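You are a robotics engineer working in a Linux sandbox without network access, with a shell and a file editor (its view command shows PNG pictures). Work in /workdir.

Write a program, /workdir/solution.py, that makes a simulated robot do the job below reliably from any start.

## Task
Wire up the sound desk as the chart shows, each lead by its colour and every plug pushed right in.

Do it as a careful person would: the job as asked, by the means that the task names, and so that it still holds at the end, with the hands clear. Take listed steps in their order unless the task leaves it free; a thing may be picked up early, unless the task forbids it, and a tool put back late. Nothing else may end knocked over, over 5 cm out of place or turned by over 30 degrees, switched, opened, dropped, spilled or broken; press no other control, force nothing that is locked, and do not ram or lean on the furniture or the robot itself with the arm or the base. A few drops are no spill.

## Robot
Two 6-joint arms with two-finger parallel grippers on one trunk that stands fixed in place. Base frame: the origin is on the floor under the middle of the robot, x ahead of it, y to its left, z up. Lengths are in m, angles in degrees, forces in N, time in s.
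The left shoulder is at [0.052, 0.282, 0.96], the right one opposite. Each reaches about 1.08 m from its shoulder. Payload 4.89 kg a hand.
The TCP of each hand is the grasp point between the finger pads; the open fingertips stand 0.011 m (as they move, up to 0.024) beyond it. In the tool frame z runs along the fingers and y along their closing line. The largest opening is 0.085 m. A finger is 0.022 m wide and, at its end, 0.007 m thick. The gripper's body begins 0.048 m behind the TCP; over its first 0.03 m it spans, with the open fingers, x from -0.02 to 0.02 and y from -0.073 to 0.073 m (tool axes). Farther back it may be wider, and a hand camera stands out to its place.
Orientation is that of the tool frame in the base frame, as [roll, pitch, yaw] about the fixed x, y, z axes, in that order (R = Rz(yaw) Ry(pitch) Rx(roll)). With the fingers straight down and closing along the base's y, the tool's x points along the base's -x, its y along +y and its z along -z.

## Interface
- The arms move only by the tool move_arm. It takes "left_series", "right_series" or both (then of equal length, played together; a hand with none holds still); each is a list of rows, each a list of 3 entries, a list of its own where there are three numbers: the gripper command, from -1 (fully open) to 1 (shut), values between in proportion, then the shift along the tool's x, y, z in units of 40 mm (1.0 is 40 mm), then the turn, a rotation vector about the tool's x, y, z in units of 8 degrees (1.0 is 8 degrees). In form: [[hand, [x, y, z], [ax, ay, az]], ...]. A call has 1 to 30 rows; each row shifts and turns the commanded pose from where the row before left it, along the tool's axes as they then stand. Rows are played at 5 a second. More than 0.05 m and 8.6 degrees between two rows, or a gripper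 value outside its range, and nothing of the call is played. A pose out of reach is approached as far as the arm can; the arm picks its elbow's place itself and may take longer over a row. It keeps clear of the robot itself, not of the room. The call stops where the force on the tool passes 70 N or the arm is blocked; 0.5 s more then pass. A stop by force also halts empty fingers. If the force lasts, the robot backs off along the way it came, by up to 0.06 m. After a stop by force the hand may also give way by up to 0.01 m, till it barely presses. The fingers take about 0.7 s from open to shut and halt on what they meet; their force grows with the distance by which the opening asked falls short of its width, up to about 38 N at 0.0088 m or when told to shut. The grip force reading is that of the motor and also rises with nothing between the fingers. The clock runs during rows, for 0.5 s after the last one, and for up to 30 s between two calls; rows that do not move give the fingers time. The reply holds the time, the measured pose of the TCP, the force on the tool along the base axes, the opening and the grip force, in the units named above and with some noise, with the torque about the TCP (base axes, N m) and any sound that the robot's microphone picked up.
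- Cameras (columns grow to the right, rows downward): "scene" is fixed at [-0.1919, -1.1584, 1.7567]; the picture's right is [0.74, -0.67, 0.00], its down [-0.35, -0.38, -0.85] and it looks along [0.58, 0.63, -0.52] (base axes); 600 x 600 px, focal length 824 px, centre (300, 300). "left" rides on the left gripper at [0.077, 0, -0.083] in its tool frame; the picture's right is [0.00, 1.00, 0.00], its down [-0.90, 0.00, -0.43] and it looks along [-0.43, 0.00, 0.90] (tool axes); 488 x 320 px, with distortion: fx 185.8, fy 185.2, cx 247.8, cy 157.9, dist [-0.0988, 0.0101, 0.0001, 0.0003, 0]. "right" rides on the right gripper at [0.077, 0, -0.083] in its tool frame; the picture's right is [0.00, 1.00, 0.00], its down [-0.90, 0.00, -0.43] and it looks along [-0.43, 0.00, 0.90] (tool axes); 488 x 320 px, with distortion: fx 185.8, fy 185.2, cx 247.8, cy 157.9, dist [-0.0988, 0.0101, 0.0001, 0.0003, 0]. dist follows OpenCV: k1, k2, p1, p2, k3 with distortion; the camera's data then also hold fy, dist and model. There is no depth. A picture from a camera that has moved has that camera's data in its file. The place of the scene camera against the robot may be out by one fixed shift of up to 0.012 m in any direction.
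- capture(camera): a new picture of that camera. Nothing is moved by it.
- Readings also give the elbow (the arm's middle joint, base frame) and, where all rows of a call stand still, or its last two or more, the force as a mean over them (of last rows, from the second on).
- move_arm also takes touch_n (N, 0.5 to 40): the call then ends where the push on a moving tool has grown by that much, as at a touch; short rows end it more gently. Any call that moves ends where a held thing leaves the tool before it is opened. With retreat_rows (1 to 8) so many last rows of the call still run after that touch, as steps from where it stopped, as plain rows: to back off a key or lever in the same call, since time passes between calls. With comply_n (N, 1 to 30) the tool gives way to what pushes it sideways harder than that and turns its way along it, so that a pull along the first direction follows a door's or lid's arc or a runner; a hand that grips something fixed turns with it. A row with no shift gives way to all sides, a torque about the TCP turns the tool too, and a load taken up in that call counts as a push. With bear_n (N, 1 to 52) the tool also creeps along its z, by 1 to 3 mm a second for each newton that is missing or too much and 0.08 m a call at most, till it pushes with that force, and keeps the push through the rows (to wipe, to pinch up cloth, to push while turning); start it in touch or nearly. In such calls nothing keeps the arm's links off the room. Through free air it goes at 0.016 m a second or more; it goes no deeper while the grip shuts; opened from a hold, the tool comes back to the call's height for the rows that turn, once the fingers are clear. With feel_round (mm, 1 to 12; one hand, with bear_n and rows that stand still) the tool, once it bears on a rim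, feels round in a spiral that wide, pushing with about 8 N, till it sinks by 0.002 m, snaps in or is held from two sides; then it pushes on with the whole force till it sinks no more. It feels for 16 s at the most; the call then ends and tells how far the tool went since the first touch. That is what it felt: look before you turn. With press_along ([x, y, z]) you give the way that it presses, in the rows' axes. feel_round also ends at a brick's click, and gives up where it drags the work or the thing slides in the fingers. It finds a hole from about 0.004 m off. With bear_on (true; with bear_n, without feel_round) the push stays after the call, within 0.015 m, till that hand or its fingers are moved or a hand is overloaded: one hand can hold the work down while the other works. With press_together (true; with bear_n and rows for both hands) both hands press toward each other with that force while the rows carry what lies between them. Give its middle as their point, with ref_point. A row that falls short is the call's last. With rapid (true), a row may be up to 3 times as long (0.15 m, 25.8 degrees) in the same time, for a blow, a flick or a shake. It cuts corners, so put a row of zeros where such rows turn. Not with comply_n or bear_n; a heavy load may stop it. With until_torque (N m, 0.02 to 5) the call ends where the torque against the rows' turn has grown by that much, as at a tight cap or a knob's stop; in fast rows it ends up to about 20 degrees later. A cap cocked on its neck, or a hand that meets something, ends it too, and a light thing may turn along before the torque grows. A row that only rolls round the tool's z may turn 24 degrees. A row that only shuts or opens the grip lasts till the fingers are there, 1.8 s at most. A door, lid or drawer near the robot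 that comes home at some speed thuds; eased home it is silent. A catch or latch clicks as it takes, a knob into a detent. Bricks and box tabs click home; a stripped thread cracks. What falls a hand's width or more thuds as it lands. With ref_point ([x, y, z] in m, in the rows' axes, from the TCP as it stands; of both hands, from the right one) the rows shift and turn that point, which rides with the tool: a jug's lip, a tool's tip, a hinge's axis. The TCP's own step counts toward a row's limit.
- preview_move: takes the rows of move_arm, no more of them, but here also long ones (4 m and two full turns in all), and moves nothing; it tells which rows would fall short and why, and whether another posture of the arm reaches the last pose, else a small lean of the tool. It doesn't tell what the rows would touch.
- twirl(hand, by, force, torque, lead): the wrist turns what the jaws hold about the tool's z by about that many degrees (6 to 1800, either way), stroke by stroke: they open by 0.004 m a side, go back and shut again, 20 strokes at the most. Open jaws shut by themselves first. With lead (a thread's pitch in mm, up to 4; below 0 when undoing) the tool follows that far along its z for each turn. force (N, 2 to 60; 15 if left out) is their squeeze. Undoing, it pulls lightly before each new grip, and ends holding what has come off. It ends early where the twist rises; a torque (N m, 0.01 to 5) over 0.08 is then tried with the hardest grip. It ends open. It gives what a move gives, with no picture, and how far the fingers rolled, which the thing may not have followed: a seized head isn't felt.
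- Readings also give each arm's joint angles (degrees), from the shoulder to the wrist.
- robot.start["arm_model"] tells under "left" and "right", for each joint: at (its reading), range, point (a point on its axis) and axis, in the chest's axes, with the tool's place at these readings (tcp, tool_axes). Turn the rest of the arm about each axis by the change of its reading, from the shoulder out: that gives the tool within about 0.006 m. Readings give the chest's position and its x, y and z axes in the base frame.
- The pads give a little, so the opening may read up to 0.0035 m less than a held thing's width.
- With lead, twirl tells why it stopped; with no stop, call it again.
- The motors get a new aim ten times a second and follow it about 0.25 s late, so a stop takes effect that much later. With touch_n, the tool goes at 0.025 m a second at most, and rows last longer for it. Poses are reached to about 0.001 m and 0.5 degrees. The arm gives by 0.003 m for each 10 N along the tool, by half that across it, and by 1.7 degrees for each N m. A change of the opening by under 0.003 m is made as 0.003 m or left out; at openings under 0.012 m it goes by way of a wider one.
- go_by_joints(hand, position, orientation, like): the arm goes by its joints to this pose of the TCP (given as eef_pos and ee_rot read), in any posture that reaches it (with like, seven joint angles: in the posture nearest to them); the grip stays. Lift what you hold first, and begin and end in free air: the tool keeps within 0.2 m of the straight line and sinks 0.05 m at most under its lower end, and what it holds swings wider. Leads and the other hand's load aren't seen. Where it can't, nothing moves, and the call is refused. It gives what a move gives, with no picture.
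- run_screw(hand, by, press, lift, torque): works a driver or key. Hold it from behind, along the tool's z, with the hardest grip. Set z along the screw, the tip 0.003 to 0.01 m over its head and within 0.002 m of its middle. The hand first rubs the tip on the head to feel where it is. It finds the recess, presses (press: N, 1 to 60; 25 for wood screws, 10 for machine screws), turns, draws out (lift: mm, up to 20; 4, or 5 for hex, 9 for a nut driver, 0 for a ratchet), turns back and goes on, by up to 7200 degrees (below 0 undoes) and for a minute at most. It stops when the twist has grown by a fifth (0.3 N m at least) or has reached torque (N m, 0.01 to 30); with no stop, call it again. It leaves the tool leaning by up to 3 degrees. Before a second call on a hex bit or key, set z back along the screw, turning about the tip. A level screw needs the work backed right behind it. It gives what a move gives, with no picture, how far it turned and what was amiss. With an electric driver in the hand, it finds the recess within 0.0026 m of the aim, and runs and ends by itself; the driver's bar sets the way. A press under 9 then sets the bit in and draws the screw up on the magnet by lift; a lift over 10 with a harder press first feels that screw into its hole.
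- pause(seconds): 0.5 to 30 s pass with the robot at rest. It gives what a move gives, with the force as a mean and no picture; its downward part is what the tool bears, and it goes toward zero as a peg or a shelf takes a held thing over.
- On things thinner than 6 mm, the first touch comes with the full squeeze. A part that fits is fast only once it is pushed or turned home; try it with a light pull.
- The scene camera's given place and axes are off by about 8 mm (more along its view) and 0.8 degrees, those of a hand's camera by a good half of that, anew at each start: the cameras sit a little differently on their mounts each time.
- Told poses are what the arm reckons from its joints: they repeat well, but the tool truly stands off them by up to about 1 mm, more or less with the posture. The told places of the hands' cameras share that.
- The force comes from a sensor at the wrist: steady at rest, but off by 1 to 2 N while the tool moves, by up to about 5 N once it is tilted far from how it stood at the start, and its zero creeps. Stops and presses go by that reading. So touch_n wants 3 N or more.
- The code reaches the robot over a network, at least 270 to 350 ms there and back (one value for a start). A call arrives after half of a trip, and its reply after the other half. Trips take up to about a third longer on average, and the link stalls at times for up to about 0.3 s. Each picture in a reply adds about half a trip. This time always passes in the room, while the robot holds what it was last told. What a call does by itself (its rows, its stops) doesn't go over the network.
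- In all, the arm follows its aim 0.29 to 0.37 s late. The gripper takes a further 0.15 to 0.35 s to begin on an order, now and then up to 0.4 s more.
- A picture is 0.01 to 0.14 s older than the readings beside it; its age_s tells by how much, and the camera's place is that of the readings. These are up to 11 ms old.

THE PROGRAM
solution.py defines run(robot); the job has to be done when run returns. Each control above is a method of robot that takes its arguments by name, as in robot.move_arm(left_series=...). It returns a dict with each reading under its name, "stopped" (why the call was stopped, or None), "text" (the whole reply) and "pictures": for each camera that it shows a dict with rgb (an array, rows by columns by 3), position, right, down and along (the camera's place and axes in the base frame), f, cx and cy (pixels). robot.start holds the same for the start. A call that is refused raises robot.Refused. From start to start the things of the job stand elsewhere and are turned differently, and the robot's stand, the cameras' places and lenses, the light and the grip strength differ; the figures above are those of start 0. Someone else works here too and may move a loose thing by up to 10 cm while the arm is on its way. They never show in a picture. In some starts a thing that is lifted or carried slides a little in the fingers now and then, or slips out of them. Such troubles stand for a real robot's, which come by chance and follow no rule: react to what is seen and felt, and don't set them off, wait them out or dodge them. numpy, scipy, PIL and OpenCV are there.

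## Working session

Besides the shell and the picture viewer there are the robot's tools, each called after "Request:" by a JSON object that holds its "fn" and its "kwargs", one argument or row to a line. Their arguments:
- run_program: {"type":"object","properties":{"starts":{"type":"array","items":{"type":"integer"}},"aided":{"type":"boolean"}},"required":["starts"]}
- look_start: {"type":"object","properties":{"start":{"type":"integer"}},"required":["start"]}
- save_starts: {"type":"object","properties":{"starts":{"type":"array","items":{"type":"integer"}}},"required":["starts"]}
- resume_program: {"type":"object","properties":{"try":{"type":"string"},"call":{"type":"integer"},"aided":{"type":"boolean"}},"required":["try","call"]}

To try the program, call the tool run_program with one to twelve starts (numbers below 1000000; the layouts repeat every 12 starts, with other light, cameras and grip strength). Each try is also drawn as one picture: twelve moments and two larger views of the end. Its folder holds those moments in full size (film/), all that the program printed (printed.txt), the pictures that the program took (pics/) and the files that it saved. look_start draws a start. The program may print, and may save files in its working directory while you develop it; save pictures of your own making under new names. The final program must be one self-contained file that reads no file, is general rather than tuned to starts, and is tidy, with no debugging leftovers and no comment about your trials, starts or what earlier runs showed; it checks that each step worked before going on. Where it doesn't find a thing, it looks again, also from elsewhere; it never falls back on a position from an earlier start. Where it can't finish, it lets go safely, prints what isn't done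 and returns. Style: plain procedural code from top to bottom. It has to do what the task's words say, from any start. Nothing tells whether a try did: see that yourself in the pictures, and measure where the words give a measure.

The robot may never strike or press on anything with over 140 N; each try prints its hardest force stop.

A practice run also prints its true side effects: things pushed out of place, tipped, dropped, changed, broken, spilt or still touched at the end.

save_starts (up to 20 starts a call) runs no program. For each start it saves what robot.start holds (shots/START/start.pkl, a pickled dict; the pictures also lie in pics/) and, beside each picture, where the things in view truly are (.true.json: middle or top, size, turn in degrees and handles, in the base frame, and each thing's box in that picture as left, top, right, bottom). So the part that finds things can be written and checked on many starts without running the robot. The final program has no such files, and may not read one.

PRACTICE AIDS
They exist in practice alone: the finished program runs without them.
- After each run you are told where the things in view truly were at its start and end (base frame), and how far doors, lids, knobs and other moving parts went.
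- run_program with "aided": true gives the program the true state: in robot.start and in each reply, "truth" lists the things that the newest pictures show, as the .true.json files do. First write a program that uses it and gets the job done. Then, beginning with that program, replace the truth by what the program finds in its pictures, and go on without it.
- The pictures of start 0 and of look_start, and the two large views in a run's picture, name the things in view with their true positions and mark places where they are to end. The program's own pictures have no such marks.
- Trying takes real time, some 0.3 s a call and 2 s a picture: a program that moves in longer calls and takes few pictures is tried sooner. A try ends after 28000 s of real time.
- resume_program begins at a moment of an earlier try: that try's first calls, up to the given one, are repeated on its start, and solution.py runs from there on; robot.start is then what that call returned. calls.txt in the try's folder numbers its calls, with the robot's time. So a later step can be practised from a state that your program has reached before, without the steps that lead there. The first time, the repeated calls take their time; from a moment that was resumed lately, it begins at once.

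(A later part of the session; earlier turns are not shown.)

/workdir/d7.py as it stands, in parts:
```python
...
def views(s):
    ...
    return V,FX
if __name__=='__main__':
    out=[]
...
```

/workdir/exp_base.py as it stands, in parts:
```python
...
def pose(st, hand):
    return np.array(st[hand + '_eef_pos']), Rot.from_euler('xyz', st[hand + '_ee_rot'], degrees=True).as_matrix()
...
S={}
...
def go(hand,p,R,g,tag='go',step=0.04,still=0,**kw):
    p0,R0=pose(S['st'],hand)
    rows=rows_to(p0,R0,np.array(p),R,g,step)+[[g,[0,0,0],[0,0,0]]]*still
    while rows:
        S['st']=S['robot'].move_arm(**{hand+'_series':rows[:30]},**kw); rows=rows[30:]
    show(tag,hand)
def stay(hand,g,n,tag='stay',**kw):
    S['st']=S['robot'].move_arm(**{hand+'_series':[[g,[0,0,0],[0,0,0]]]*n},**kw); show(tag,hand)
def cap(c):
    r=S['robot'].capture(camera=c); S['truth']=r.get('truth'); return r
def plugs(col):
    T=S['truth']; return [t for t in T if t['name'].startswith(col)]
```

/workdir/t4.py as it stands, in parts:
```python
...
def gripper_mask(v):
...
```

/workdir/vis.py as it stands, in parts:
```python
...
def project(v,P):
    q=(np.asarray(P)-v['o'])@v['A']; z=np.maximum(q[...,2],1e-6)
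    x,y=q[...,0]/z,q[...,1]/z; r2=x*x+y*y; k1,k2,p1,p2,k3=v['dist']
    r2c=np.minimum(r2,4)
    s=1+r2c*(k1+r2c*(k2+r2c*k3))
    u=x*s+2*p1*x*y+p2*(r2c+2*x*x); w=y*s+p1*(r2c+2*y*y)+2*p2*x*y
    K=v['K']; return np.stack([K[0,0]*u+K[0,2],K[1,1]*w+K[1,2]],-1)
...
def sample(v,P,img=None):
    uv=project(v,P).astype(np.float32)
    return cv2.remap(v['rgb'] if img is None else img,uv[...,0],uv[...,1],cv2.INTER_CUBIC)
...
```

View /workdir/v/a.png

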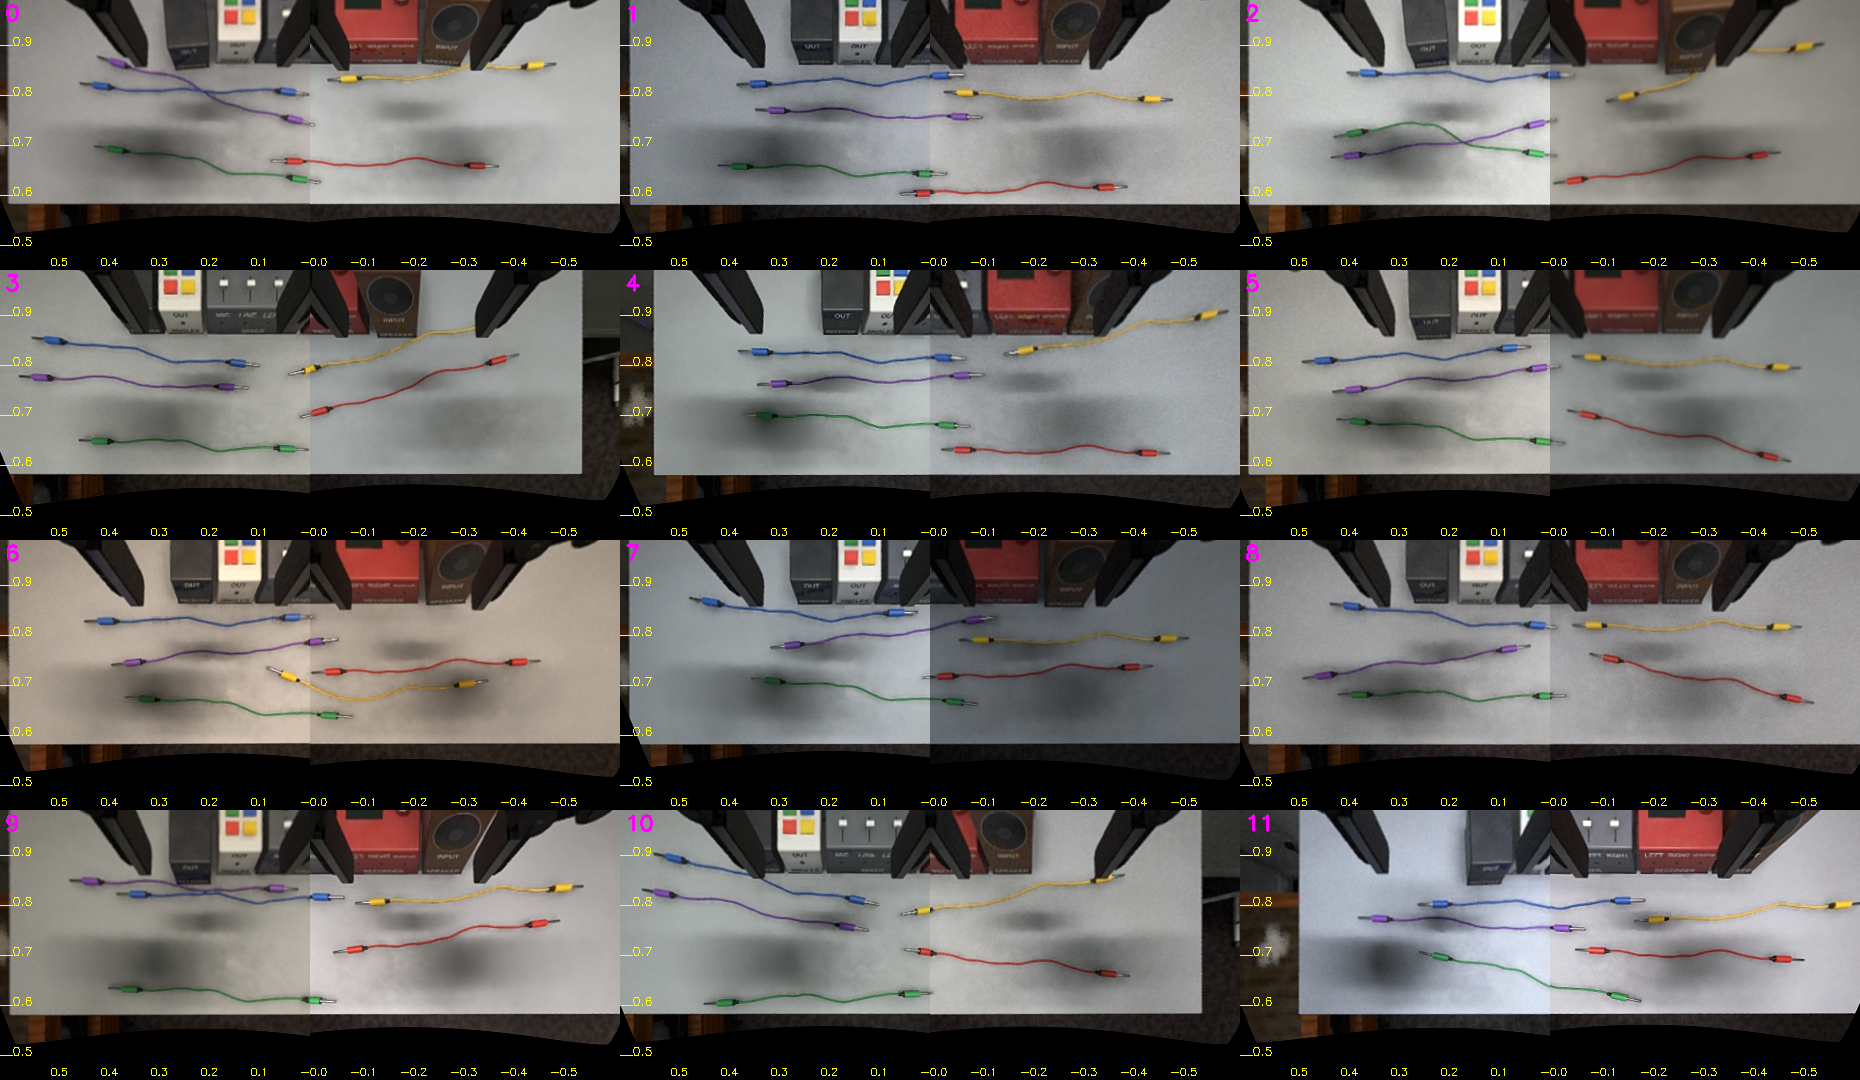

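```bash
cd /workdir
cp solution.py exp_grasp.py; tail -8 runs/004_start4/calls.txt | cut -c1-200; sed -n 20,26p runs/004_start4/calls.txt | cut -c1-300
cat exp_base.py > solution.py; cat >> solution.py <<'E'
def run(robot):
    global show
    S['robot']=robot; S['st']=robot.start; h='left'
    loud=show
    def show(tag,h): pass
    stay(h,1,1)
    p,R=pose(S['st'],h); print(p,S['st']['left_ee_rot'])
    for dy,dz in [(0,0),(0,1.5),(0,-1.5),(0,2.5),(0,-2.5),(0,3.5),(0,-3.5),(1.5,0),(-1.5,0),(2.5,0),(-2.5,0),(3.5,0),(-3.5,0),(0,0)]:
        q=p+np.array([0,dy,dz])/1000
        go(h,q,R,1,still=1); a=pose(S['st'],h)[0]
        go(h,q+[0.015,0,0],R,1,step=0.003,touch_n=6)
        b=pose(S['st'],h)[0]; T=None
        print(dy,dz,((a-p)*1000).round(1),((b-p)*1000).round(1),S['st'][h+'_contact_force'],bool(S['st']['stopped']),end=' ')
        if (dy,dz) in((0,0),(0,3.5)): cap(h); print([t['centre'] for t in plugs('green plug')],end='')
        print()
        go(h,b-[0.017,0,0],R,1,step=0.005)
E
```

```text
32 59.9 s move_arm
33 62.5 s move_arm
34 62.9 s capture
35 65.0 s move_arm
36 65.4 s capture
37 68.1 s move_arm
38 68.5 s capture
39 69.1 s capture
20 39.5 s move_arm
21 39.9 s capture
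22 40.4 s capture
23 42.6 s move_arm
24 43.0 s capture
25 46.3 s move_arm
26 46.7 s capture
```

Request:
{"fn": "resume_program", "kwargs": {
  "try": "004_start4",
  "call": 23,
  "aided": true
}}

```text
start 4: the program ran to its end; ended at 122 s after 46 calls; force stops 0; side effects: sound green lead b is still touched; picture: runs/008_start4/film.png
truly, at the start (base frame, m): yellow lead middle [0.866, -0.37, 0.743]; yellow plug middle [0.828, -0.18, 0.747], turned 12.0 degrees; yellow plug middle [0.903, -0.559, 0.747], turned -169.0 degrees; green lead middle [0.691, 0.147, 0.743]; green plug middle [0.702, 0.339, 0.747], turned 0.0 degrees; green plug middle [0.681, -0.046, 0.747], turned 136.0 degrees; blue lead middle [0.82, 0.155, 0.743]; blue plug middle [0.828, 0.348, 0.747], turned 178.0 degrees; blue plug middle [0.815, -0.037, 0.747], turned -1.0 degrees; red lead middle [0.63, -0.25, 0.743]; red plug middle [0.632, -0.057, 0.747], turned 0.0 degrees; red plug middle [0.626, -0.443, 0.747], turned 179.0 degrees; purple lead middle [0.773, 0.118, 0.743]; purple plug middle [0.764, 0.311, 0.747], turned 3.0 degrees; purple plug middle [0.781, -0.075, 0.747], turned -178.0 degrees; studio speaker middle [0.92, -0.313, 0.808], turned -90.0 degrees
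truly, at the end (base frame, m): yellow lead middle [0.866, -0.37, 0.743]; yellow plug middle [0.828, -0.18, 0.747], turned 12.0 degrees; yellow plug middle [0.903, -0.559, 0.747], turned -169.0 degrees; green lead middle [0.706, 0.096, 0.749]; green plug middle [0.685, 0.28, 0.747], turned -2.0 degrees; green plug middle [0.821, -0.009, 0.773], turned 172.0 degrees; blue lead middle [0.82, 0.155, 0.743]; blue plug middle [0.828, 0.348, 0.747], turned 178.0 degrees; blue plug middle [0.815, -0.037, 0.747], turned -1.0 degrees; red lead middle [0.63, -0.25, 0.743]; red plug middle [0.632, -0.057, 0.747], turned 0.0 degrees; red plug middle [0.626, -0.443, 0.747], turned 179.0 degrees; purple lead middle [0.773, 0.118, 0.743]; purple plug middle [0.764, 0.311, 0.747], turned 3.0 degrees; purple plug middle [0.781, -0.075, 0.747], turned -178.0 degrees; audio mixer middle [0.92, -0.031, 0.78], turned -90.0 degrees
[ 0.8034 -0.0093  0.7946] [-179.8, 19.9, -180.0]
0 0 [0. 0. 0.] [15.7 -0.4  0.4] [-0.7, 0.7, 0.9] False [[0.685, 0.281, 0.747], [0.84, -0.01, 0.774]]
0 1.5 [-0.2  0.1  1.1] [14.5 -0.1  1.9] [-0.1, -0.7, 0.3] False 
0 -1.5 [ 0.1  0.6 -1.1] [ 6.6  0.  -1.5] [0.6, 0.7, -0.1] True 
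0 2.5 [-0.1  0.3  2. ] [15.4 -0.2  2.4] [1.2, 1.1, 0.0] False 
0 -2.5 [-0.4 -0.3 -2.5] [ 6.1 -0.4 -2.8] [-0.4, 0.5, -0.2] True 
0 3.5 [-0.6  0.1  3.7] [14.8 -0.2  3.5] [0.4, 0.1, -0.1] False [[0.685, 0.281, 0.747], [0.838, -0.01, 0.776]]
0 -3.5 [-0.7  0.3 -4. ] [ 6.4 -0.2 -3.4] [-0.3, 0.8, -1.0] True 
1.5 0 [-0.5  1.5 -0.2] [6.9 0.7 0.2] [1.1, 1.2, 0.0] True 
-1.5 0 [-0.7 -1.7 -0.1] [15.7 -1.2  0.3] [-0.2, 2.8, 0.4] False 
2.5 0 [-0.3  2.6  0. ] [ 7.5  1.9 -0.2] [1.2, 0.4, -0.1] True 
-2.5 0 [-0.2 -2.5 -0.6] [ 8.5 -2.1 -0.2] [0.9, 1.0, 0.8] True 
3.5 0 [-0.1  3.3 -0.3] [ 7.1  3.4 -1.3] [0.9, 1.1, -0.2] True 
-3.5 0 [-0.6 -3.6  0. ] [ 7.3 -3.1 -0.1] [-0.1, 0.9, -0.6] True 
0 0 [0.2 0.4 0.2] [14.9  0.2 -0.1] [0.5, 0.4, 0.7] False [[0.685, 0.28, 0.747], [0.838, -0.009, 0.773]]
```

```bash
cd /workdir
python3 - <<'E'
from d7 import *
out=[]
for s in (12,14,19):
    V,_=views(s)
    for b in (17,24):
        out.append(np.hstack([cv2.resize(v['rgb'][60:240,168:328],None,fx=2,fy=2,interpolation=cv2.INTER_CUBIC) for v in V[b:b+6]]))
cv2.imwrite('v/a.png',np.vstack(out[:4])[:,:,::-1])
E
```

```text
(no output)
```

View /workdir/v/a.png

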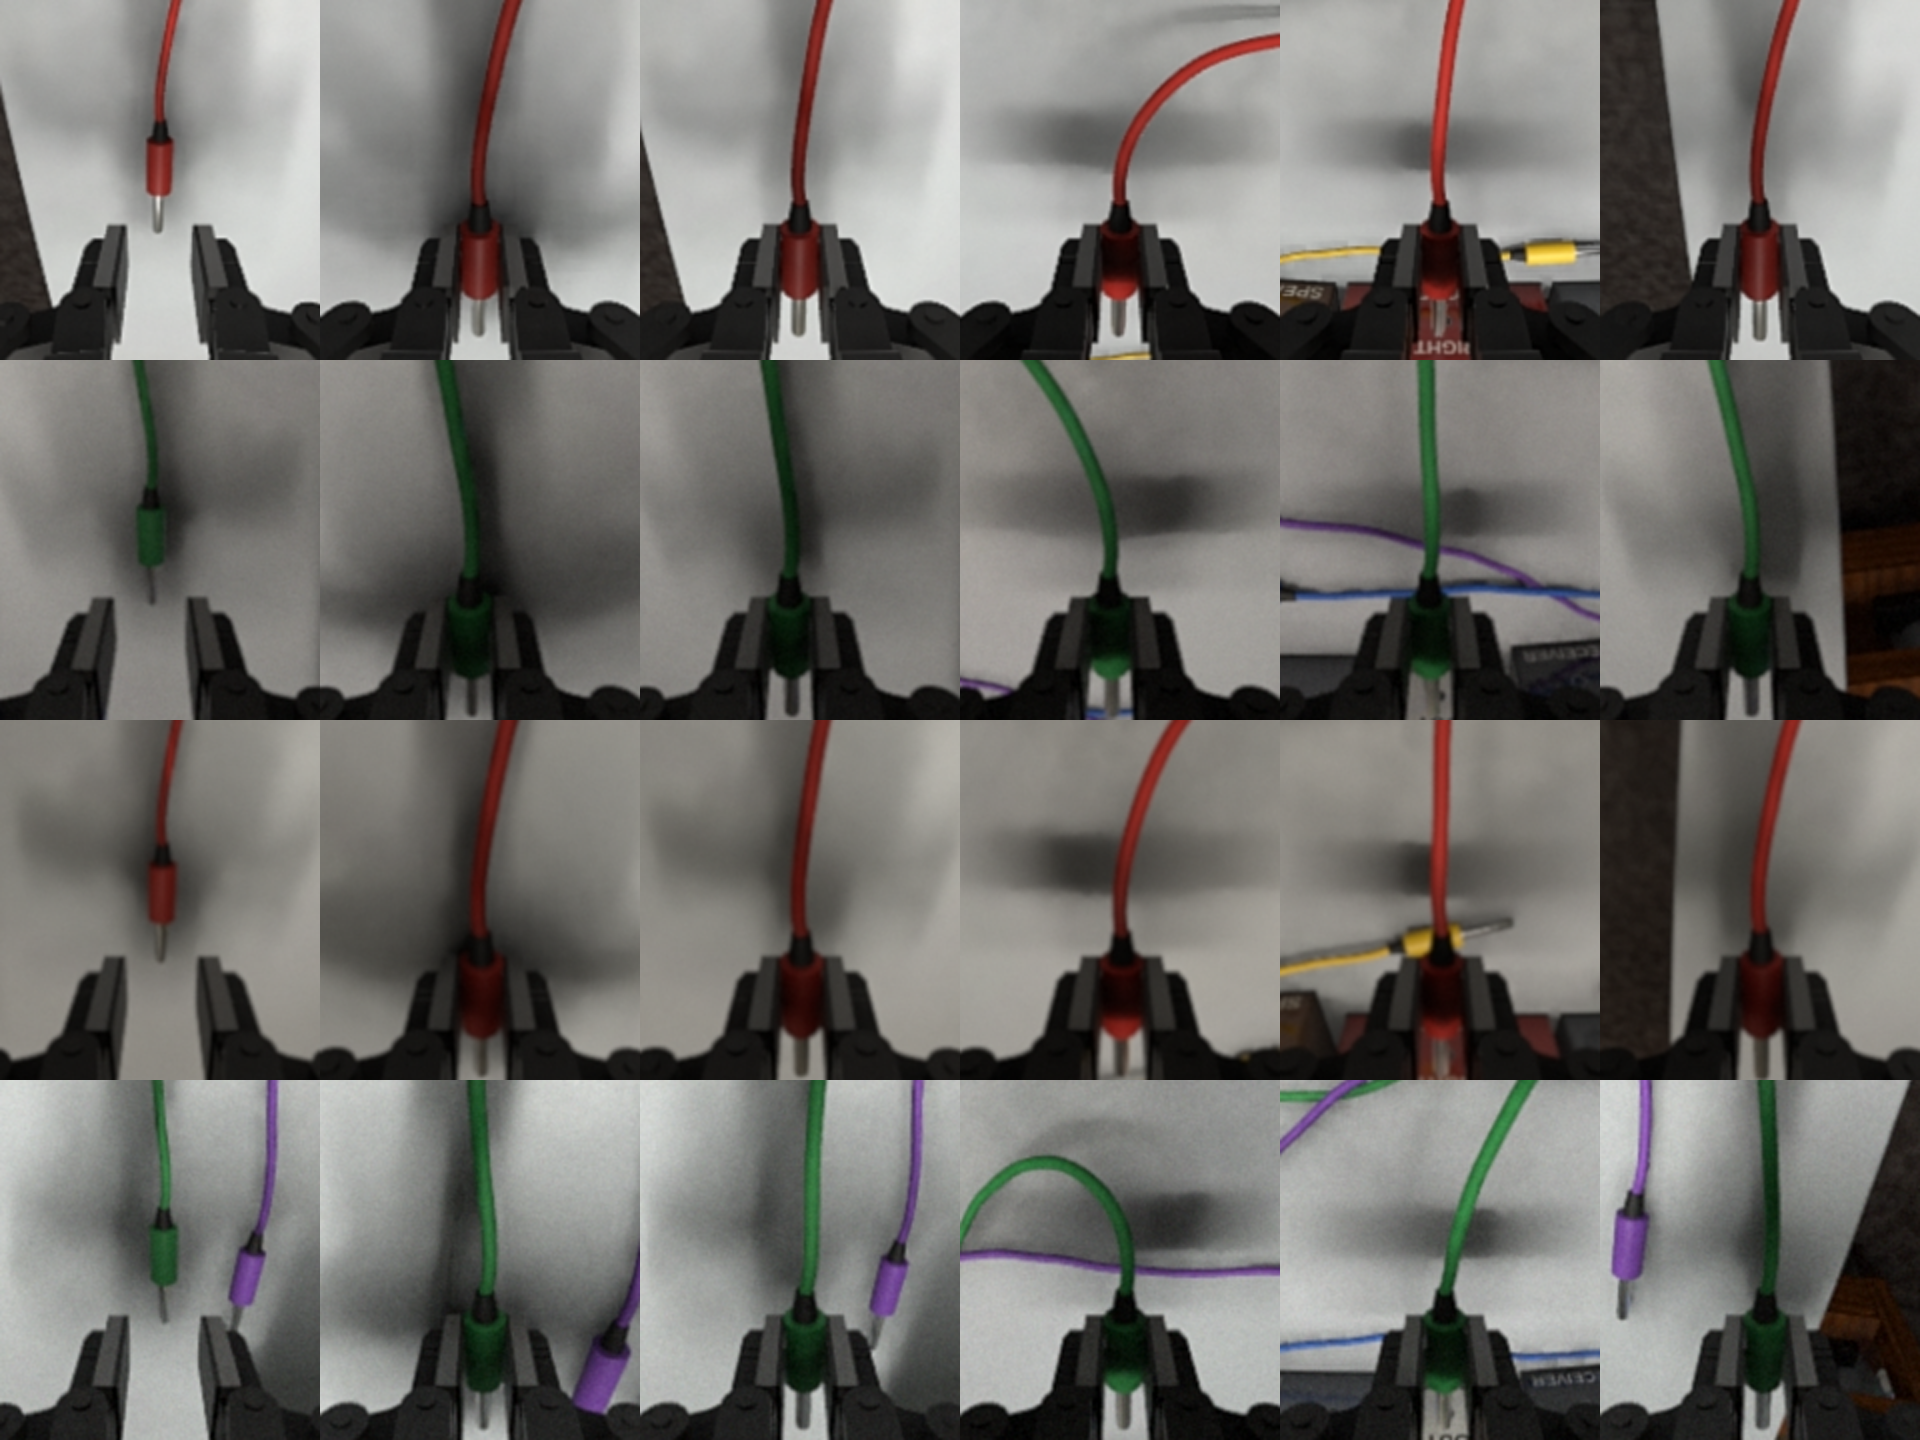

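```bash
cd /workdir && python3 - <<'E'
from d7 import *
from PIL import ImageFont, features
import PIL; print(PIL.__version__, features.check('freetype2'), ImageFont.load_default(20))
rows=[]
for s,sh,xs in [(13,0,[0.865]*5),(16,-.05,[0.865]*5),(19,0,[0.865]*5),(20,0,[0.865]*5)]:
    V=[v for v in views(s)[0] if v['tag']=='survey']
    Y,Z=np.meshgrid(np.arange(0.28,-0.32,-0.0003)+sh,np.arange(0.815,0.735,-0.0003))
    X=np.select([Y-sh>0.192,Y-sh>0.113,Y-sh>-0.074,Y-sh>-0.217],xs[:4],xs[4])
    acc=0;W=0
    for v in V:
        P=np.stack([X,Y,Z],-1); uv=project(v,P)
        ok=(sample(v,P,gripper_mask(v)*255)==0)&(uv[...,0]>3)&(uv[...,0]<484)&(uv[...,1]>3)&(uv[...,1]<316)
        J=np.linalg.norm(np.gradient(uv,axis=0),axis=2)*np.linalg.norm(np.gradient(uv,axis=1),axis=2)
        w=(ok*J**4)[...,None]; acc=acc+w*sample(v,P); W=W+w
    im=np.clip(acc/(W+1e-30)*1.7,0,255).astype(np.uint8)
    for y in np.arange(280,-320,-10):
        x=int(round((280-y)/0.3)); cv2.line(im,(x,0),(x,8 if y%50 else 16),(255,255,0),1)
        if y%50==0: cv2.putText(im,str(y),(x+2,26),0,0.4,(255,255,0),1)
    rows.append(im)
cv2.imwrite('v/a.png',np.vstack(rows)[:,:,::-1])
for s in range(12,24):
    B={}
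    for v in views(s)[0][:16]:
        for t in v['truth']:
            if 'plug' not in t['name'] and 'lead' not in t['name']: B[t['name']]=t
    print(s,[(k[:12],t['centre'],t.get('yaw'),t.get('tilt')) for k,t in B.items()] if s==12 else [(t['centre'][:2],t.get('yaw')) for k,t in sorted(B.items(),key=lambda e:-e[1]['centre'][1])])
E
```

```text
12.3.0 True <PIL.ImageFont.FreeTypeFont object at 0x7f0eba348050>
12 [('wireless rec', [0.909, 0.239, 0.802], -85.0, 0), ('jingle playe', [0.92, 0.152, 0.774], -90.0, 0), ('audio mixer', [0.92, 0.019, 0.78], -90.0, 0), ('studio speak', [0.918, -0.267, 0.808], -94.0, 0), ('audio record', [0.92, -0.147, 0.778], -90.0, 0)]
13 [([0.92, 0.23], -90.0), ([0.92, 0.152], -90.0), ([0.92, 0.019], -90.0), ([0.92, -0.147], -90.0), ([0.92, -0.263], -90.0)]
14 [([0.915, 0.242], -84.0), ([0.92, 0.152], -90.0), ([0.92, 0.019], -90.0), ([0.92, -0.147], -90.0), ([0.901, -0.265], -87.0)]
15 [([0.92, 0.33], -90.0), ([0.92, 0.252], -90.0), ([0.92, 0.119], -90.0), ([0.92, -0.047], -90.0), ([0.913, -0.171], -90.0)]
16 [([0.92, 0.18], -90.0), ([0.92, 0.102], -90.0), ([0.92, -0.031], -90.0), ([0.92, -0.197], -90.0), ([0.92, -0.313], -90.0)]
17 [([0.909, 0.234], -88.0), ([0.92, 0.152], -90.0), ([0.92, 0.019], -90.0), ([0.92, -0.147], -90.0), ([0.92, -0.263], -90.0)]
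18 [([0.92, 0.23], -90.0), ([0.92, 0.152], -90.0), ([0.92, 0.019], -90.0), ([0.92, -0.147], -90.0), ([0.918, -0.268], -87.0)]
19 [([0.92, 0.23], -90.0), ([0.92, 0.152], -90.0), ([0.92, 0.019], -90.0), ([0.92, -0.147], -90.0), ([0.913, -0.269], -91.0)]
20 [([0.921, 0.24], -90.0), ([0.92, 0.152], -90.0), ([0.92, 0.019], -90.0), ([0.92, -0.147], -90.0), ([0.92, -0.263], -90.0)]
21 [([0.9, 0.234], -90.0), ([0.92, 0.152], -90.0), ([0.92, 0.019], -90.0), ([0.92, -0.147], -90.0), ([0.92, -0.263], -90.0)]
22 [([0.92, 0.252], -90.0), ([0.92, 0.119], -90.0), ([0.92, -0.047], -90.0), ([0.92, -0.163], -90.0)]
23 [([0.899, 0.135], -88.0), ([0.92, 0.052], -90.0), ([0.92, -0.081], -90.0), ([0.92, -0.247], -90.0)]
```

View /workdir/v/a.png

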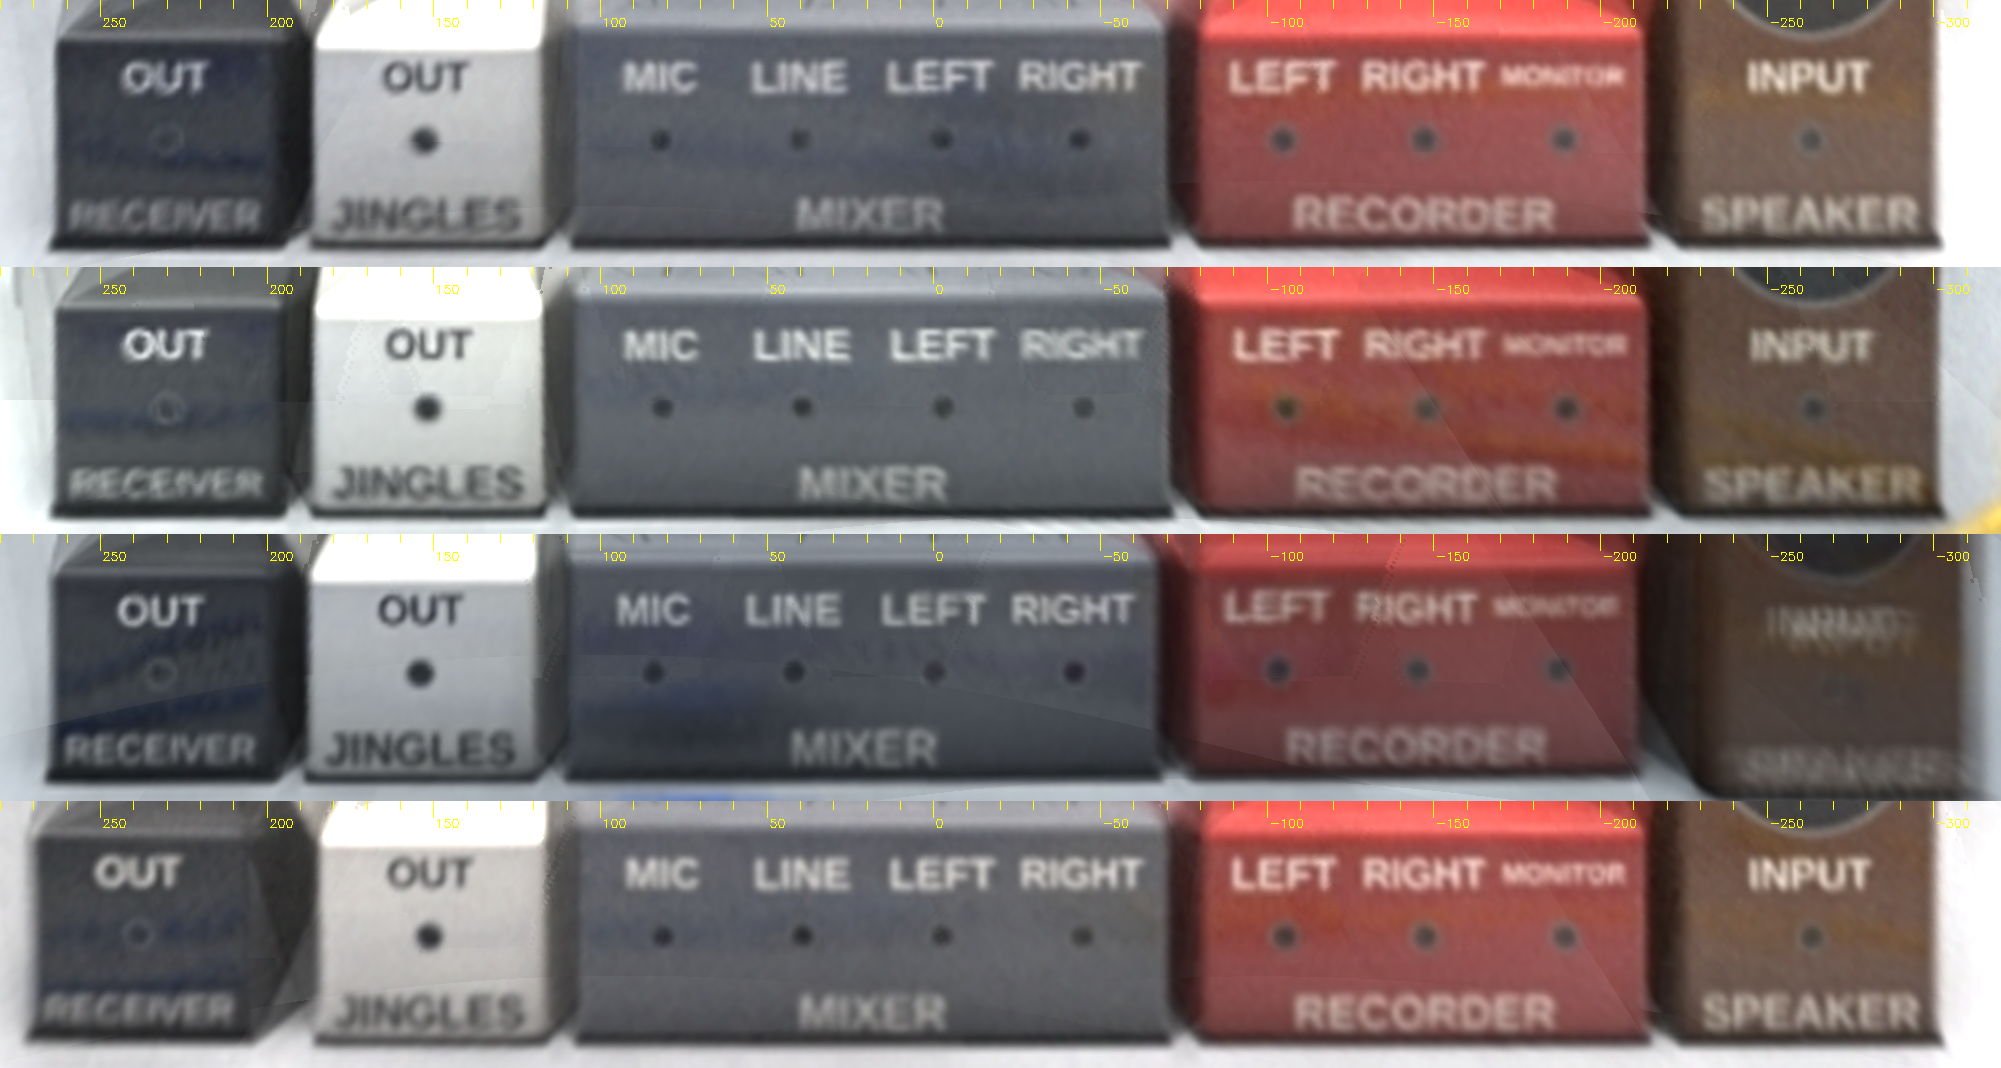

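```bash
cd /workdir && cat > t6.py <<'E'
from d7 import *
from PIL import Image, ImageDraw, ImageFont
from scipy.optimize import minimize
def word(t,mode,wpx,hpx):
    if mode=='pil':
        im=Image.new('L',(900,160)); ImageDraw.Draw(im).text((20,10),t,font=ImageFont.load_default(100),fill=255,stroke_width=3); a=np.array(im)
    else:
        a=np.zeros((160,1100),np.uint8); cv2.putText(a,t,(20,120),cv2.FONT_HERSHEY_SIMPLEX,4,255,17,cv2.LINE_AA)
    x,y,w,h=cv2.boundingRect(a); return a[y:y+h,x:x+w].astype(np.float32)/255
WORDS=[('OUT',.230,.052,25.5,8.7),('RECEIVER',.230,.011,58,9.4),('OUT',.152,.052,25.5,8.7),('JINGLES',.152,.011,57,9.4),('MIC',.082,.052,22,8.7),('LINE',.040,.052,28.5,8.7),('LEFT',-.002,.052,31,8.7),('RIGHT',-.044,.052,36.5,8.7),('MIXER',.019,.011,44,9.4),('LEFT',-.105,.052,31,8.7),('RIGHT',-.147,.052,36.5,8.7),('MONITOR',-.189,.052,37,6),('RECORDER',-.147,.011,78,9.4),('INPUT',-.263,.052,36,8.7),('SPEAKER',-.263,.011,64,9.4)]
def fused(s,sh):
    V=[v for v in views(s)[0] if v['tag']=='survey']
    Y,Z=np.meshgrid(0.28-np.arange(2000)*0.0003+sh,0.815-np.arange(266)*0.0003); acc=0;W=0
    for v in V:
        P=np.stack([0*Y+.865,Y,Z],-1); uv=project(v,P)
        ok=(sample(v,P,gripper_mask(v)*255)==0)&(uv[...,0]>3)&(uv[...,0]<484)&(uv[...,1]>3)&(uv[...,1]<316)
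        J=np.linalg.norm(np.gradient(uv,axis=0),axis=2)*np.linalg.norm(np.gradient(uv,axis=1),axis=2)
        w=(ok*J**4)[...,None]; acc=acc+w*sample(v,P); W=W+w
    return (acc/(W+1e-30)).mean(2).astype(np.float32)
if __name__=='__main__':
  F=[fused(13,0),fused(16,-.05),fused(20,0)]
  for mode in('pil','cv'):
    for t,y,z,w,h in WORDS:
        g=cv2.GaussianBlur(cv2.copyMakeBorder(word(t,mode,0,0),50,50,50,50,0),(0,0),7); H,Wd=g.shape[0]-100,g.shape[1]-100
        res=[]
        for f in F[:2]:
            yy,zz=np.meshgrid(np.arange(-w/2-2,w/2+2,.3),np.arange(-h/2-2,h/2+2,.3))
            def cost(p):
                T=cv2.remap(g,((yy-p[0])/p[2]*Wd+g.shape[1]/2-.5).astype(np.float32),((zz-p[1])/p[3]*H+g.shape[0]/2-.5).astype(np.float32),1)
                I=cv2.remap(f,((280-y*1000+yy)/.3).astype(np.float32),((75-z*1000+zz)/.3).astype(np.float32),1)
                return -abs(np.corrcoef(T.ravel(),I.ravel())[0,1])
            r=minimize(cost,[0,0,w,h],method='Nelder-Mead',options=dict(initial_simplex=np.array([0,0,w,h])+np.vstack([np.zeros(4),np.eye(4)]))); res.append((r.x.round(1).tolist(),round(float(-r.fun),2)))
        print(mode,t,res)
  for s in range(12,24): print(s,views(s)[0][5]['st']['chest position'],views(s)[0][5]['st']['chest axes'][0])
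E
python3 t6.py
```

```text
pil OUT [([-0.1, -0.0, 26.1, 8.8], 0.95), ([0.2, 0.1, 26.1, 8.9], 0.97)]
pil RECEIVER [([-0.3, 0.4, 56.0, 8.4], 0.9), ([0.1, 0.6, 56.4, 7.9], 0.9)]
pil OUT [([-0.2, -0.0, 26.3, 9.0], 0.98), ([0.7, 0.2, 26.3, 9.1], 0.98)]
pil JINGLES [([-1.1, 0.9, 57.5, 10.2], 0.91), ([-0.5, 1.0, 57.7, 10.3], 0.92)]
pil MIC [([0.1, -0.2, 21.5, 9.0], 0.96), ([0.4, 0.3, 21.6, 9.0], 0.97)]
pil LINE [([-0.2, -0.0, 27.5, 9.0], 0.98), ([0.6, 0.3, 27.9, 8.8], 0.98)]
pil LEFT [([0.6, -0.2, 32.1, 9.2], 0.97), ([1.4, 0.3, 31.7, 9.2], 0.97)]
pil RIGHT [([0.8, -0.4, 36.6, 8.6], 0.94), ([1.4, 0.1, 36.6, 8.5], 0.92)]
pil MIXER [([-0.5, -0.2, 43.5, 9.5], 0.91), ([0.3, 0.5, 43.4, 9.5], 0.91)]
pil LEFT [([0.3, -0.1, 32.1, 9.2], 0.96), ([1.5, 0.3, 31.9, 9.1], 0.97)]
pil RIGHT [([0.8, -0.4, 36.9, 8.7], 0.95), ([1.3, 0.1, 36.6, 8.6], 0.94)]
pil MONITOR [([-0.5, -0.3, 36.0, 5.6], 0.89), ([0.4, 0.2, 36.1, 5.8], 0.88)]
pil RECORDER [([0.4, -0.1, 76.9, 9.7], 0.89), ([1.1, 0.6, 76.6, 9.6], 0.87)]
pil INPUT [([0.2, 0.0, 36.9, 8.9], 0.97), ([1.1, 0.6, 37.2, 8.7], 0.95)]
pil SPEAKER [([-0.4, -0.2, 65.0, 9.9], 0.89), ([0.6, 0.9, 65.0, 9.7], 0.91)]
cv OUT [([-0.2, 0.0, 26.1, 9.0], 0.94), ([0.1, 0.1, 25.9, 9.1], 0.96)]
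cv RECEIVER [([-0.5, 0.5, 56.8, 8.4], 0.85), ([-0.1, 0.7, 57.3, 8.0], 0.86)]
cv OUT [([-0.3, 0.0, 26.2, 9.2], 0.97), ([0.6, 0.2, 26.2, 9.3], 0.98)]
cv JINGLES [([-0.6, 0.9, 58.2, 10.3], 0.86), ([0.0, 1.1, 58.5, 10.5], 0.88)]
cv MIC [([0.2, -0.2, 21.7, 9.3], 0.95), ([0.5, 0.2, 21.8, 9.3], 0.96)]
cv LINE [([0.2, -0.0, 28.4, 9.5], 0.95), ([1.1, 0.3, 28.8, 9.3], 0.96)]
cv LEFT [([0.5, -0.2, 32.1, 9.4], 0.95), ([1.4, 0.2, 31.6, 9.3], 0.96)]
cv RIGHT [([0.3, -0.3, 36.7, 8.8], 0.95), ([1.0, 0.2, 36.5, 8.7], 0.9)]
cv MIXER [([0.1, -0.1, 43.7, 9.9], 0.88), ([0.9, 0.6, 43.6, 9.9], 0.91)]
cv LEFT [([0.2, -0.1, 32.1, 9.4], 0.93), ([1.4, 0.3, 31.8, 9.3], 0.95)]
cv RIGHT [([0.3, -0.3, 37.0, 8.9], 0.95), ([0.9, 0.2, 36.7, 8.8], 0.92)]
cv MONITOR [([-0.2, -0.3, 36.4, 5.7], 0.86), ([0.5, 0.2, 36.3, 6.0], 0.85)]
cv RECORDER [([0.3, 0.1, 78.0, 9.7], 0.88), ([1.0, 0.7, 77.6, 9.7], 0.86)]
cv INPUT [([-0.1, 0.0, 36.3, 9.2], 0.95), ([0.8, 0.6, 36.6, 9.1], 0.92)]
cv SPEAKER [([-0.5, -0.1, 65.4, 9.7], 0.83), ([0.5, 1.0, 65.6, 9.6], 0.85)]
12 [-0.0, -0.0, 0.96] [1.0, -0.0001, 0.0]
13 [-0.0001, -0.0, 0.9599] [1.0, -0.0001, 0.0]
14 [0.0, -0.0001, 0.96] [1.0, -0.0001, 0.0]
15 [0.0001, 0.0001, 0.9599] [1.0, -0.0001, 0.0]
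16 [-0.0001, -0.0, 0.9601] [1.0, -0.0001, 0.0]
17 [0.0001, 0.0, 0.9601] [1.0, -0.0001, 0.0]
18 [-0.0001, 0.0, 0.9598] [1.0, -0.0001, 0.0]
19 [-0.0001, 0.0, 0.96] [1.0, -0.0001, 0.0]
20 [0.0, -0.0001, 0.96] [1.0, -0.0001, 0.0]
21 [-0.0001, 0.0002, 0.9601] [1.0, -0.0001, 0.0]
22 [-0.0, -0.0001, 0.96] [1.0, -0.0001, 0.0]
23 [-0.0001, 0.0001, 0.9599] [1.0, -0.0001, 0.0]
```

```bash
cd /workdir && cat > t7.py <<'E'
from d7 import *
np.set_printoptions(linewidth=200,suppress=True,precision=2)
for s in range(12,24):
    V,FX=views(s); o={}
    for v in (V[0],V[8]):
        Y,X=np.meshgrid(np.linspace(-.2,.2,40)+v['tcp'][1],np.linspace(.6,.84,30)); w=np.median(sample(v,np.stack([X,Y,0*X+.74],-1)).reshape(-1,3),0)
        im=(v['rgb']/w).astype(np.float32); hsv=cv2.cvtColor(im,cv2.COLOR_RGB2HSV)
        for t in v['truth']:
            if 'plug' in t['name']:
                u=project(v,t['centre']).astype(int); p=hsv[max(u[1]-5,0):u[1]+6,max(u[0]-12,0):u[0]+13].reshape(-1,3)
                if len(p): p=p[np.argsort(-p[:,1]*p[:,2])[:15]]; o.setdefault(t['name'][:3],[]).append(np.r_[(np.median((p[:,0]+30)%360)-30),np.median(p[:,1:],0)])
        bg=sample(v,np.stack([X,Y,0*X+.74],-1),hsv)[...,1]
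    lat=[]
    for v in V:
        if v['tag']=='lift':
            yy,xx=np.meshgrid(np.arange(-.012,.0121,.0002),np.arange(-.004,.012,.001)); P=v['tcp']+np.stack([xx,yy,0*xx+.0185-.14*xx],-1)@v['R'].T
            a=sample(v,P).astype(float); c=(a.max(2)-a.min(2)).mean(0); c=c>c.max()/2; lat.append(round(yy[0][c].mean()*1000,2))
    print(s,w,np.percentile(bg,[50,90]),{k:np.median(a,0) for k,a in sorted(o.items())}.values().__repr__().replace('array','').replace('dict_values',''),lat)
E
python3 t7.py | sed 's/np.float64//g'
```

```text
12 [171.  171.  167.5] [0.01 0.02] ([([220.42,   0.66,   1.21], dtype=float32), ([131.14,   0.53,   1.05], dtype=float32), ([273.12,   0.49,   1.15], dtype=float32), ([3.28, 0.68, 1.26], dtype=float32), ([45.71,  0.69,  1.56], dtype=float32)]) [(1.6), (0.0), (0.5)]
13 [160. 157. 155.] [0.02 0.05] ([([220.19,   0.61,   1.21], dtype=float32), ([132.62,   0.54,   1.1 ], dtype=float32), ([273.93,   0.5 ,   1.17], dtype=float32), ([2.92, 0.68, 1.32], dtype=float32), ([45.64,  0.74,  1.67], dtype=float32)]) [(0.2), (0.2), (0.6)]
14 [140. 136. 129.] [0.01 0.02] ([([219.89,   0.6 ,   1.25], dtype=float32), ([131.2 ,   0.53,   1.12], dtype=float32), ([273.79,   0.51,   1.27], dtype=float32), ([3.43, 0.68, 1.21], dtype=float32), ([45.78,  0.7 ,  1.42], dtype=float32)]) [(0.4), (1.9), (1.8)]
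15 [142. 144. 142.] [0.01 0.03] ([([219.88,   0.68,   1.14], dtype=float32), ([131.06,   0.55,   0.95], dtype=float32), ([273.08,   0.53,   1.12], dtype=float32), ([3.36, 0.66, 1.35], dtype=float32), ([46.31,  0.74,  1.57], dtype=float32)]) [(-0.1), (0.2), (0.1)]
16 [142.  145.  147.5] [0.02 0.04] ([([220.33,   0.62,   1.18], dtype=float32), ([131.1 ,   0.53,   1.06], dtype=float32), ([273.08,   0.5 ,   1.11], dtype=float32), ([3.2 , 0.7 , 1.39], dtype=float32), ([44.97,  0.71,  1.52], dtype=float32)]) [(0.3), (1.5), (1.4)]
17 [128. 131. 128.] [0.02 0.03] ([([220.36,   0.63,   1.18], dtype=float32), ([132.21,   0.54,   1.06], dtype=float32), ([274.7 ,   0.49,   1.19], dtype=float32), ([3.22, 0.64, 1.31], dtype=float32), ([44.6 ,  0.7 ,  1.52], dtype=float32)]) [(1.2), (-1.1), (-0.9)]
18 [164. 149. 135.] [0.02 0.05] ([([220.69,   0.64,   1.27], dtype=float32), ([131.14,   0.51,   1.03], dtype=float32), ([272.2 ,   0.49,   1.21], dtype=float32), ([3.42, 0.66, 1.34], dtype=float32), ([48.16,  0.77,  1.51], dtype=float32)]) [(0.8), (-0.31), (-0.54)]
19 [88.  91.5 95. ] [0.03 0.07] ([([219.76,   0.67,   1.22], dtype=float32), ([130.92,   0.58,   1.02], dtype=float32), ([271.39,   0.5 ,   1.08], dtype=float32), ([2.61, 0.67, 1.37], dtype=float32), ([45.57,  0.75,  1.73], dtype=float32)]) [(0.7), (0.3), (0.7)]
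20 [147. 145. 144.] [0.02 0.04] ([([220.95,   0.65,   1.22], dtype=float32), ([131.32,   0.54,   1.07], dtype=float32), ([271.79,   0.53,   1.17], dtype=float32), ([2.93, 0.64, 1.23], dtype=float32), ([46.09,  0.72,  1.62], dtype=float32)]) [(1.0), (-0.7), (-1.1)]
21 [171. 165. 162.] [0.01 0.03] ([([220.63,   0.6 ,   1.21], dtype=float32), ([129.8 ,   0.53,   1.15], dtype=float32), ([272.71,   0.52,   1.2 ], dtype=float32), ([3.53, 0.69, 1.34], dtype=float32), ([47.14,  0.73,  1.42], dtype=float32)]) [(0.2), (0.5), (0.5)]
22 [156. 155. 153.] [0.02 0.04] ([([219.14,   0.68,   1.17], dtype=float32), ([130.87,   0.55,   1.04], dtype=float32), ([274.41,   0.52,   1.16], dtype=float32), ([3.42, 0.68, 1.25], dtype=float32), ([47.04,  0.72,  1.54], dtype=float32)]) [(0.1), (-0.1), (0.0)]
23 [176. 174. 179.] [0.01 0.06] ([([219.53,   0.62,   1.18], dtype=float32), ([132.64,   0.53,   1.  ], dtype=float32), ([274.68,   0.5 ,   1.21], dtype=float32), ([2.63, 0.69, 1.4 ], dtype=float32), ([49.71,  0.69,  1.39], dtype=float32)]) [(-0.2), (-0.6), (0.06)]
```

```bash
cd /workdir && cat > t8.py <<'E'
from d7 import *
np.set_printoptions(linewidth=200,suppress=True,precision=2)
out=[]
for s,i in ((14,24),(22,24),(17,24),(14,1),(22,1),(17,1)):
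    V,FX=views(s); v=V[i]; w=v['width']/2; tip=0.024-0.013*(w/0.0425)**2
    x0=188 if i==24 else 290
    im=cv2.resize(np.clip(v['rgb'][155:255,x0:x0+120]*1.5,0,255).astype(np.uint8),None,fx=5,fy=5,interpolation=cv2.INTER_CUBIC)
    for sg in (1,-1):
        for p in [(x,sg*y,z) for x in(.011,-.011) for y in (w,w+.007) for z in (tip,tip-.0375)]:
            u=(project(v,v['R']@p+v['tcp'])-[x0,155]+.5)*5-.5; cv2.circle(im,tuple(u.round().astype(int)),2,(255,255,0),-1)
    out.append(im)
cv2.imwrite('v/a.png',np.vstack([np.hstack(out[:3]),np.hstack(out[3:])])[:,:,::-1])
for s in range(12,24):
    V,FX=views(s); o=[]
    for v in V:
        if v['tag']=='lift':
            c=min([np.array(t['centre']) for t in v['truth'] if 'plug' in t['name']],key=lambda c:np.linalg.norm(c-v['tcp'])); o.append((c-v['tcp'])@v['R']*1000)
    print(s,np.array(o).ravel())
E
python3 t8.py
```

```text
12 [-13.16   0.07  21.34 -12.75  -0.12  20.57 -13.27   0.26  21.38]
13 [-13.81   0.52  20.25 -12.51   0.29  21.2  -13.67  -0.61  20.7 ]
14 [-13.37   0.25  21.3  -12.18   0.37  21.41 -13.52   0.43  21.42]
15 [-13.72  -0.24  20.51 -12.33   1.01  20.62 -13.71   0.65  21.17]
16 [-13.51   0.27  21.42 -13.61   0.3   20.57 -12.    -0.08  21.51]
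17 [-12.94   0.33  21.33 -12.98  -0.53  20.5  -12.79  -1.22  20.88]
18 [-13.7    0.63  20.38 -13.36  -0.27  20.56 -13.43  -0.79  20.77]
19 [-13.4   -0.41  21.05 -12.6   -0.36  21.22 -12.77  -0.64  21.11]
20 [-12.92  -0.69  20.97 -13.43   0.23  20.61 -13.06  -0.12  20.62]
21 [-13.92  -0.57  21.18 -12.39   0.74  20.66 -12.33  -0.27  20.87]
22 [-13.7   -0.07  21.31 -13.55   0.22  21.77 -13.98   0.29  22.26]
23 [ -13.06   -0.63   21.4   -13.47    0.02   20.55  -23.69 -138.06   81.37]
```

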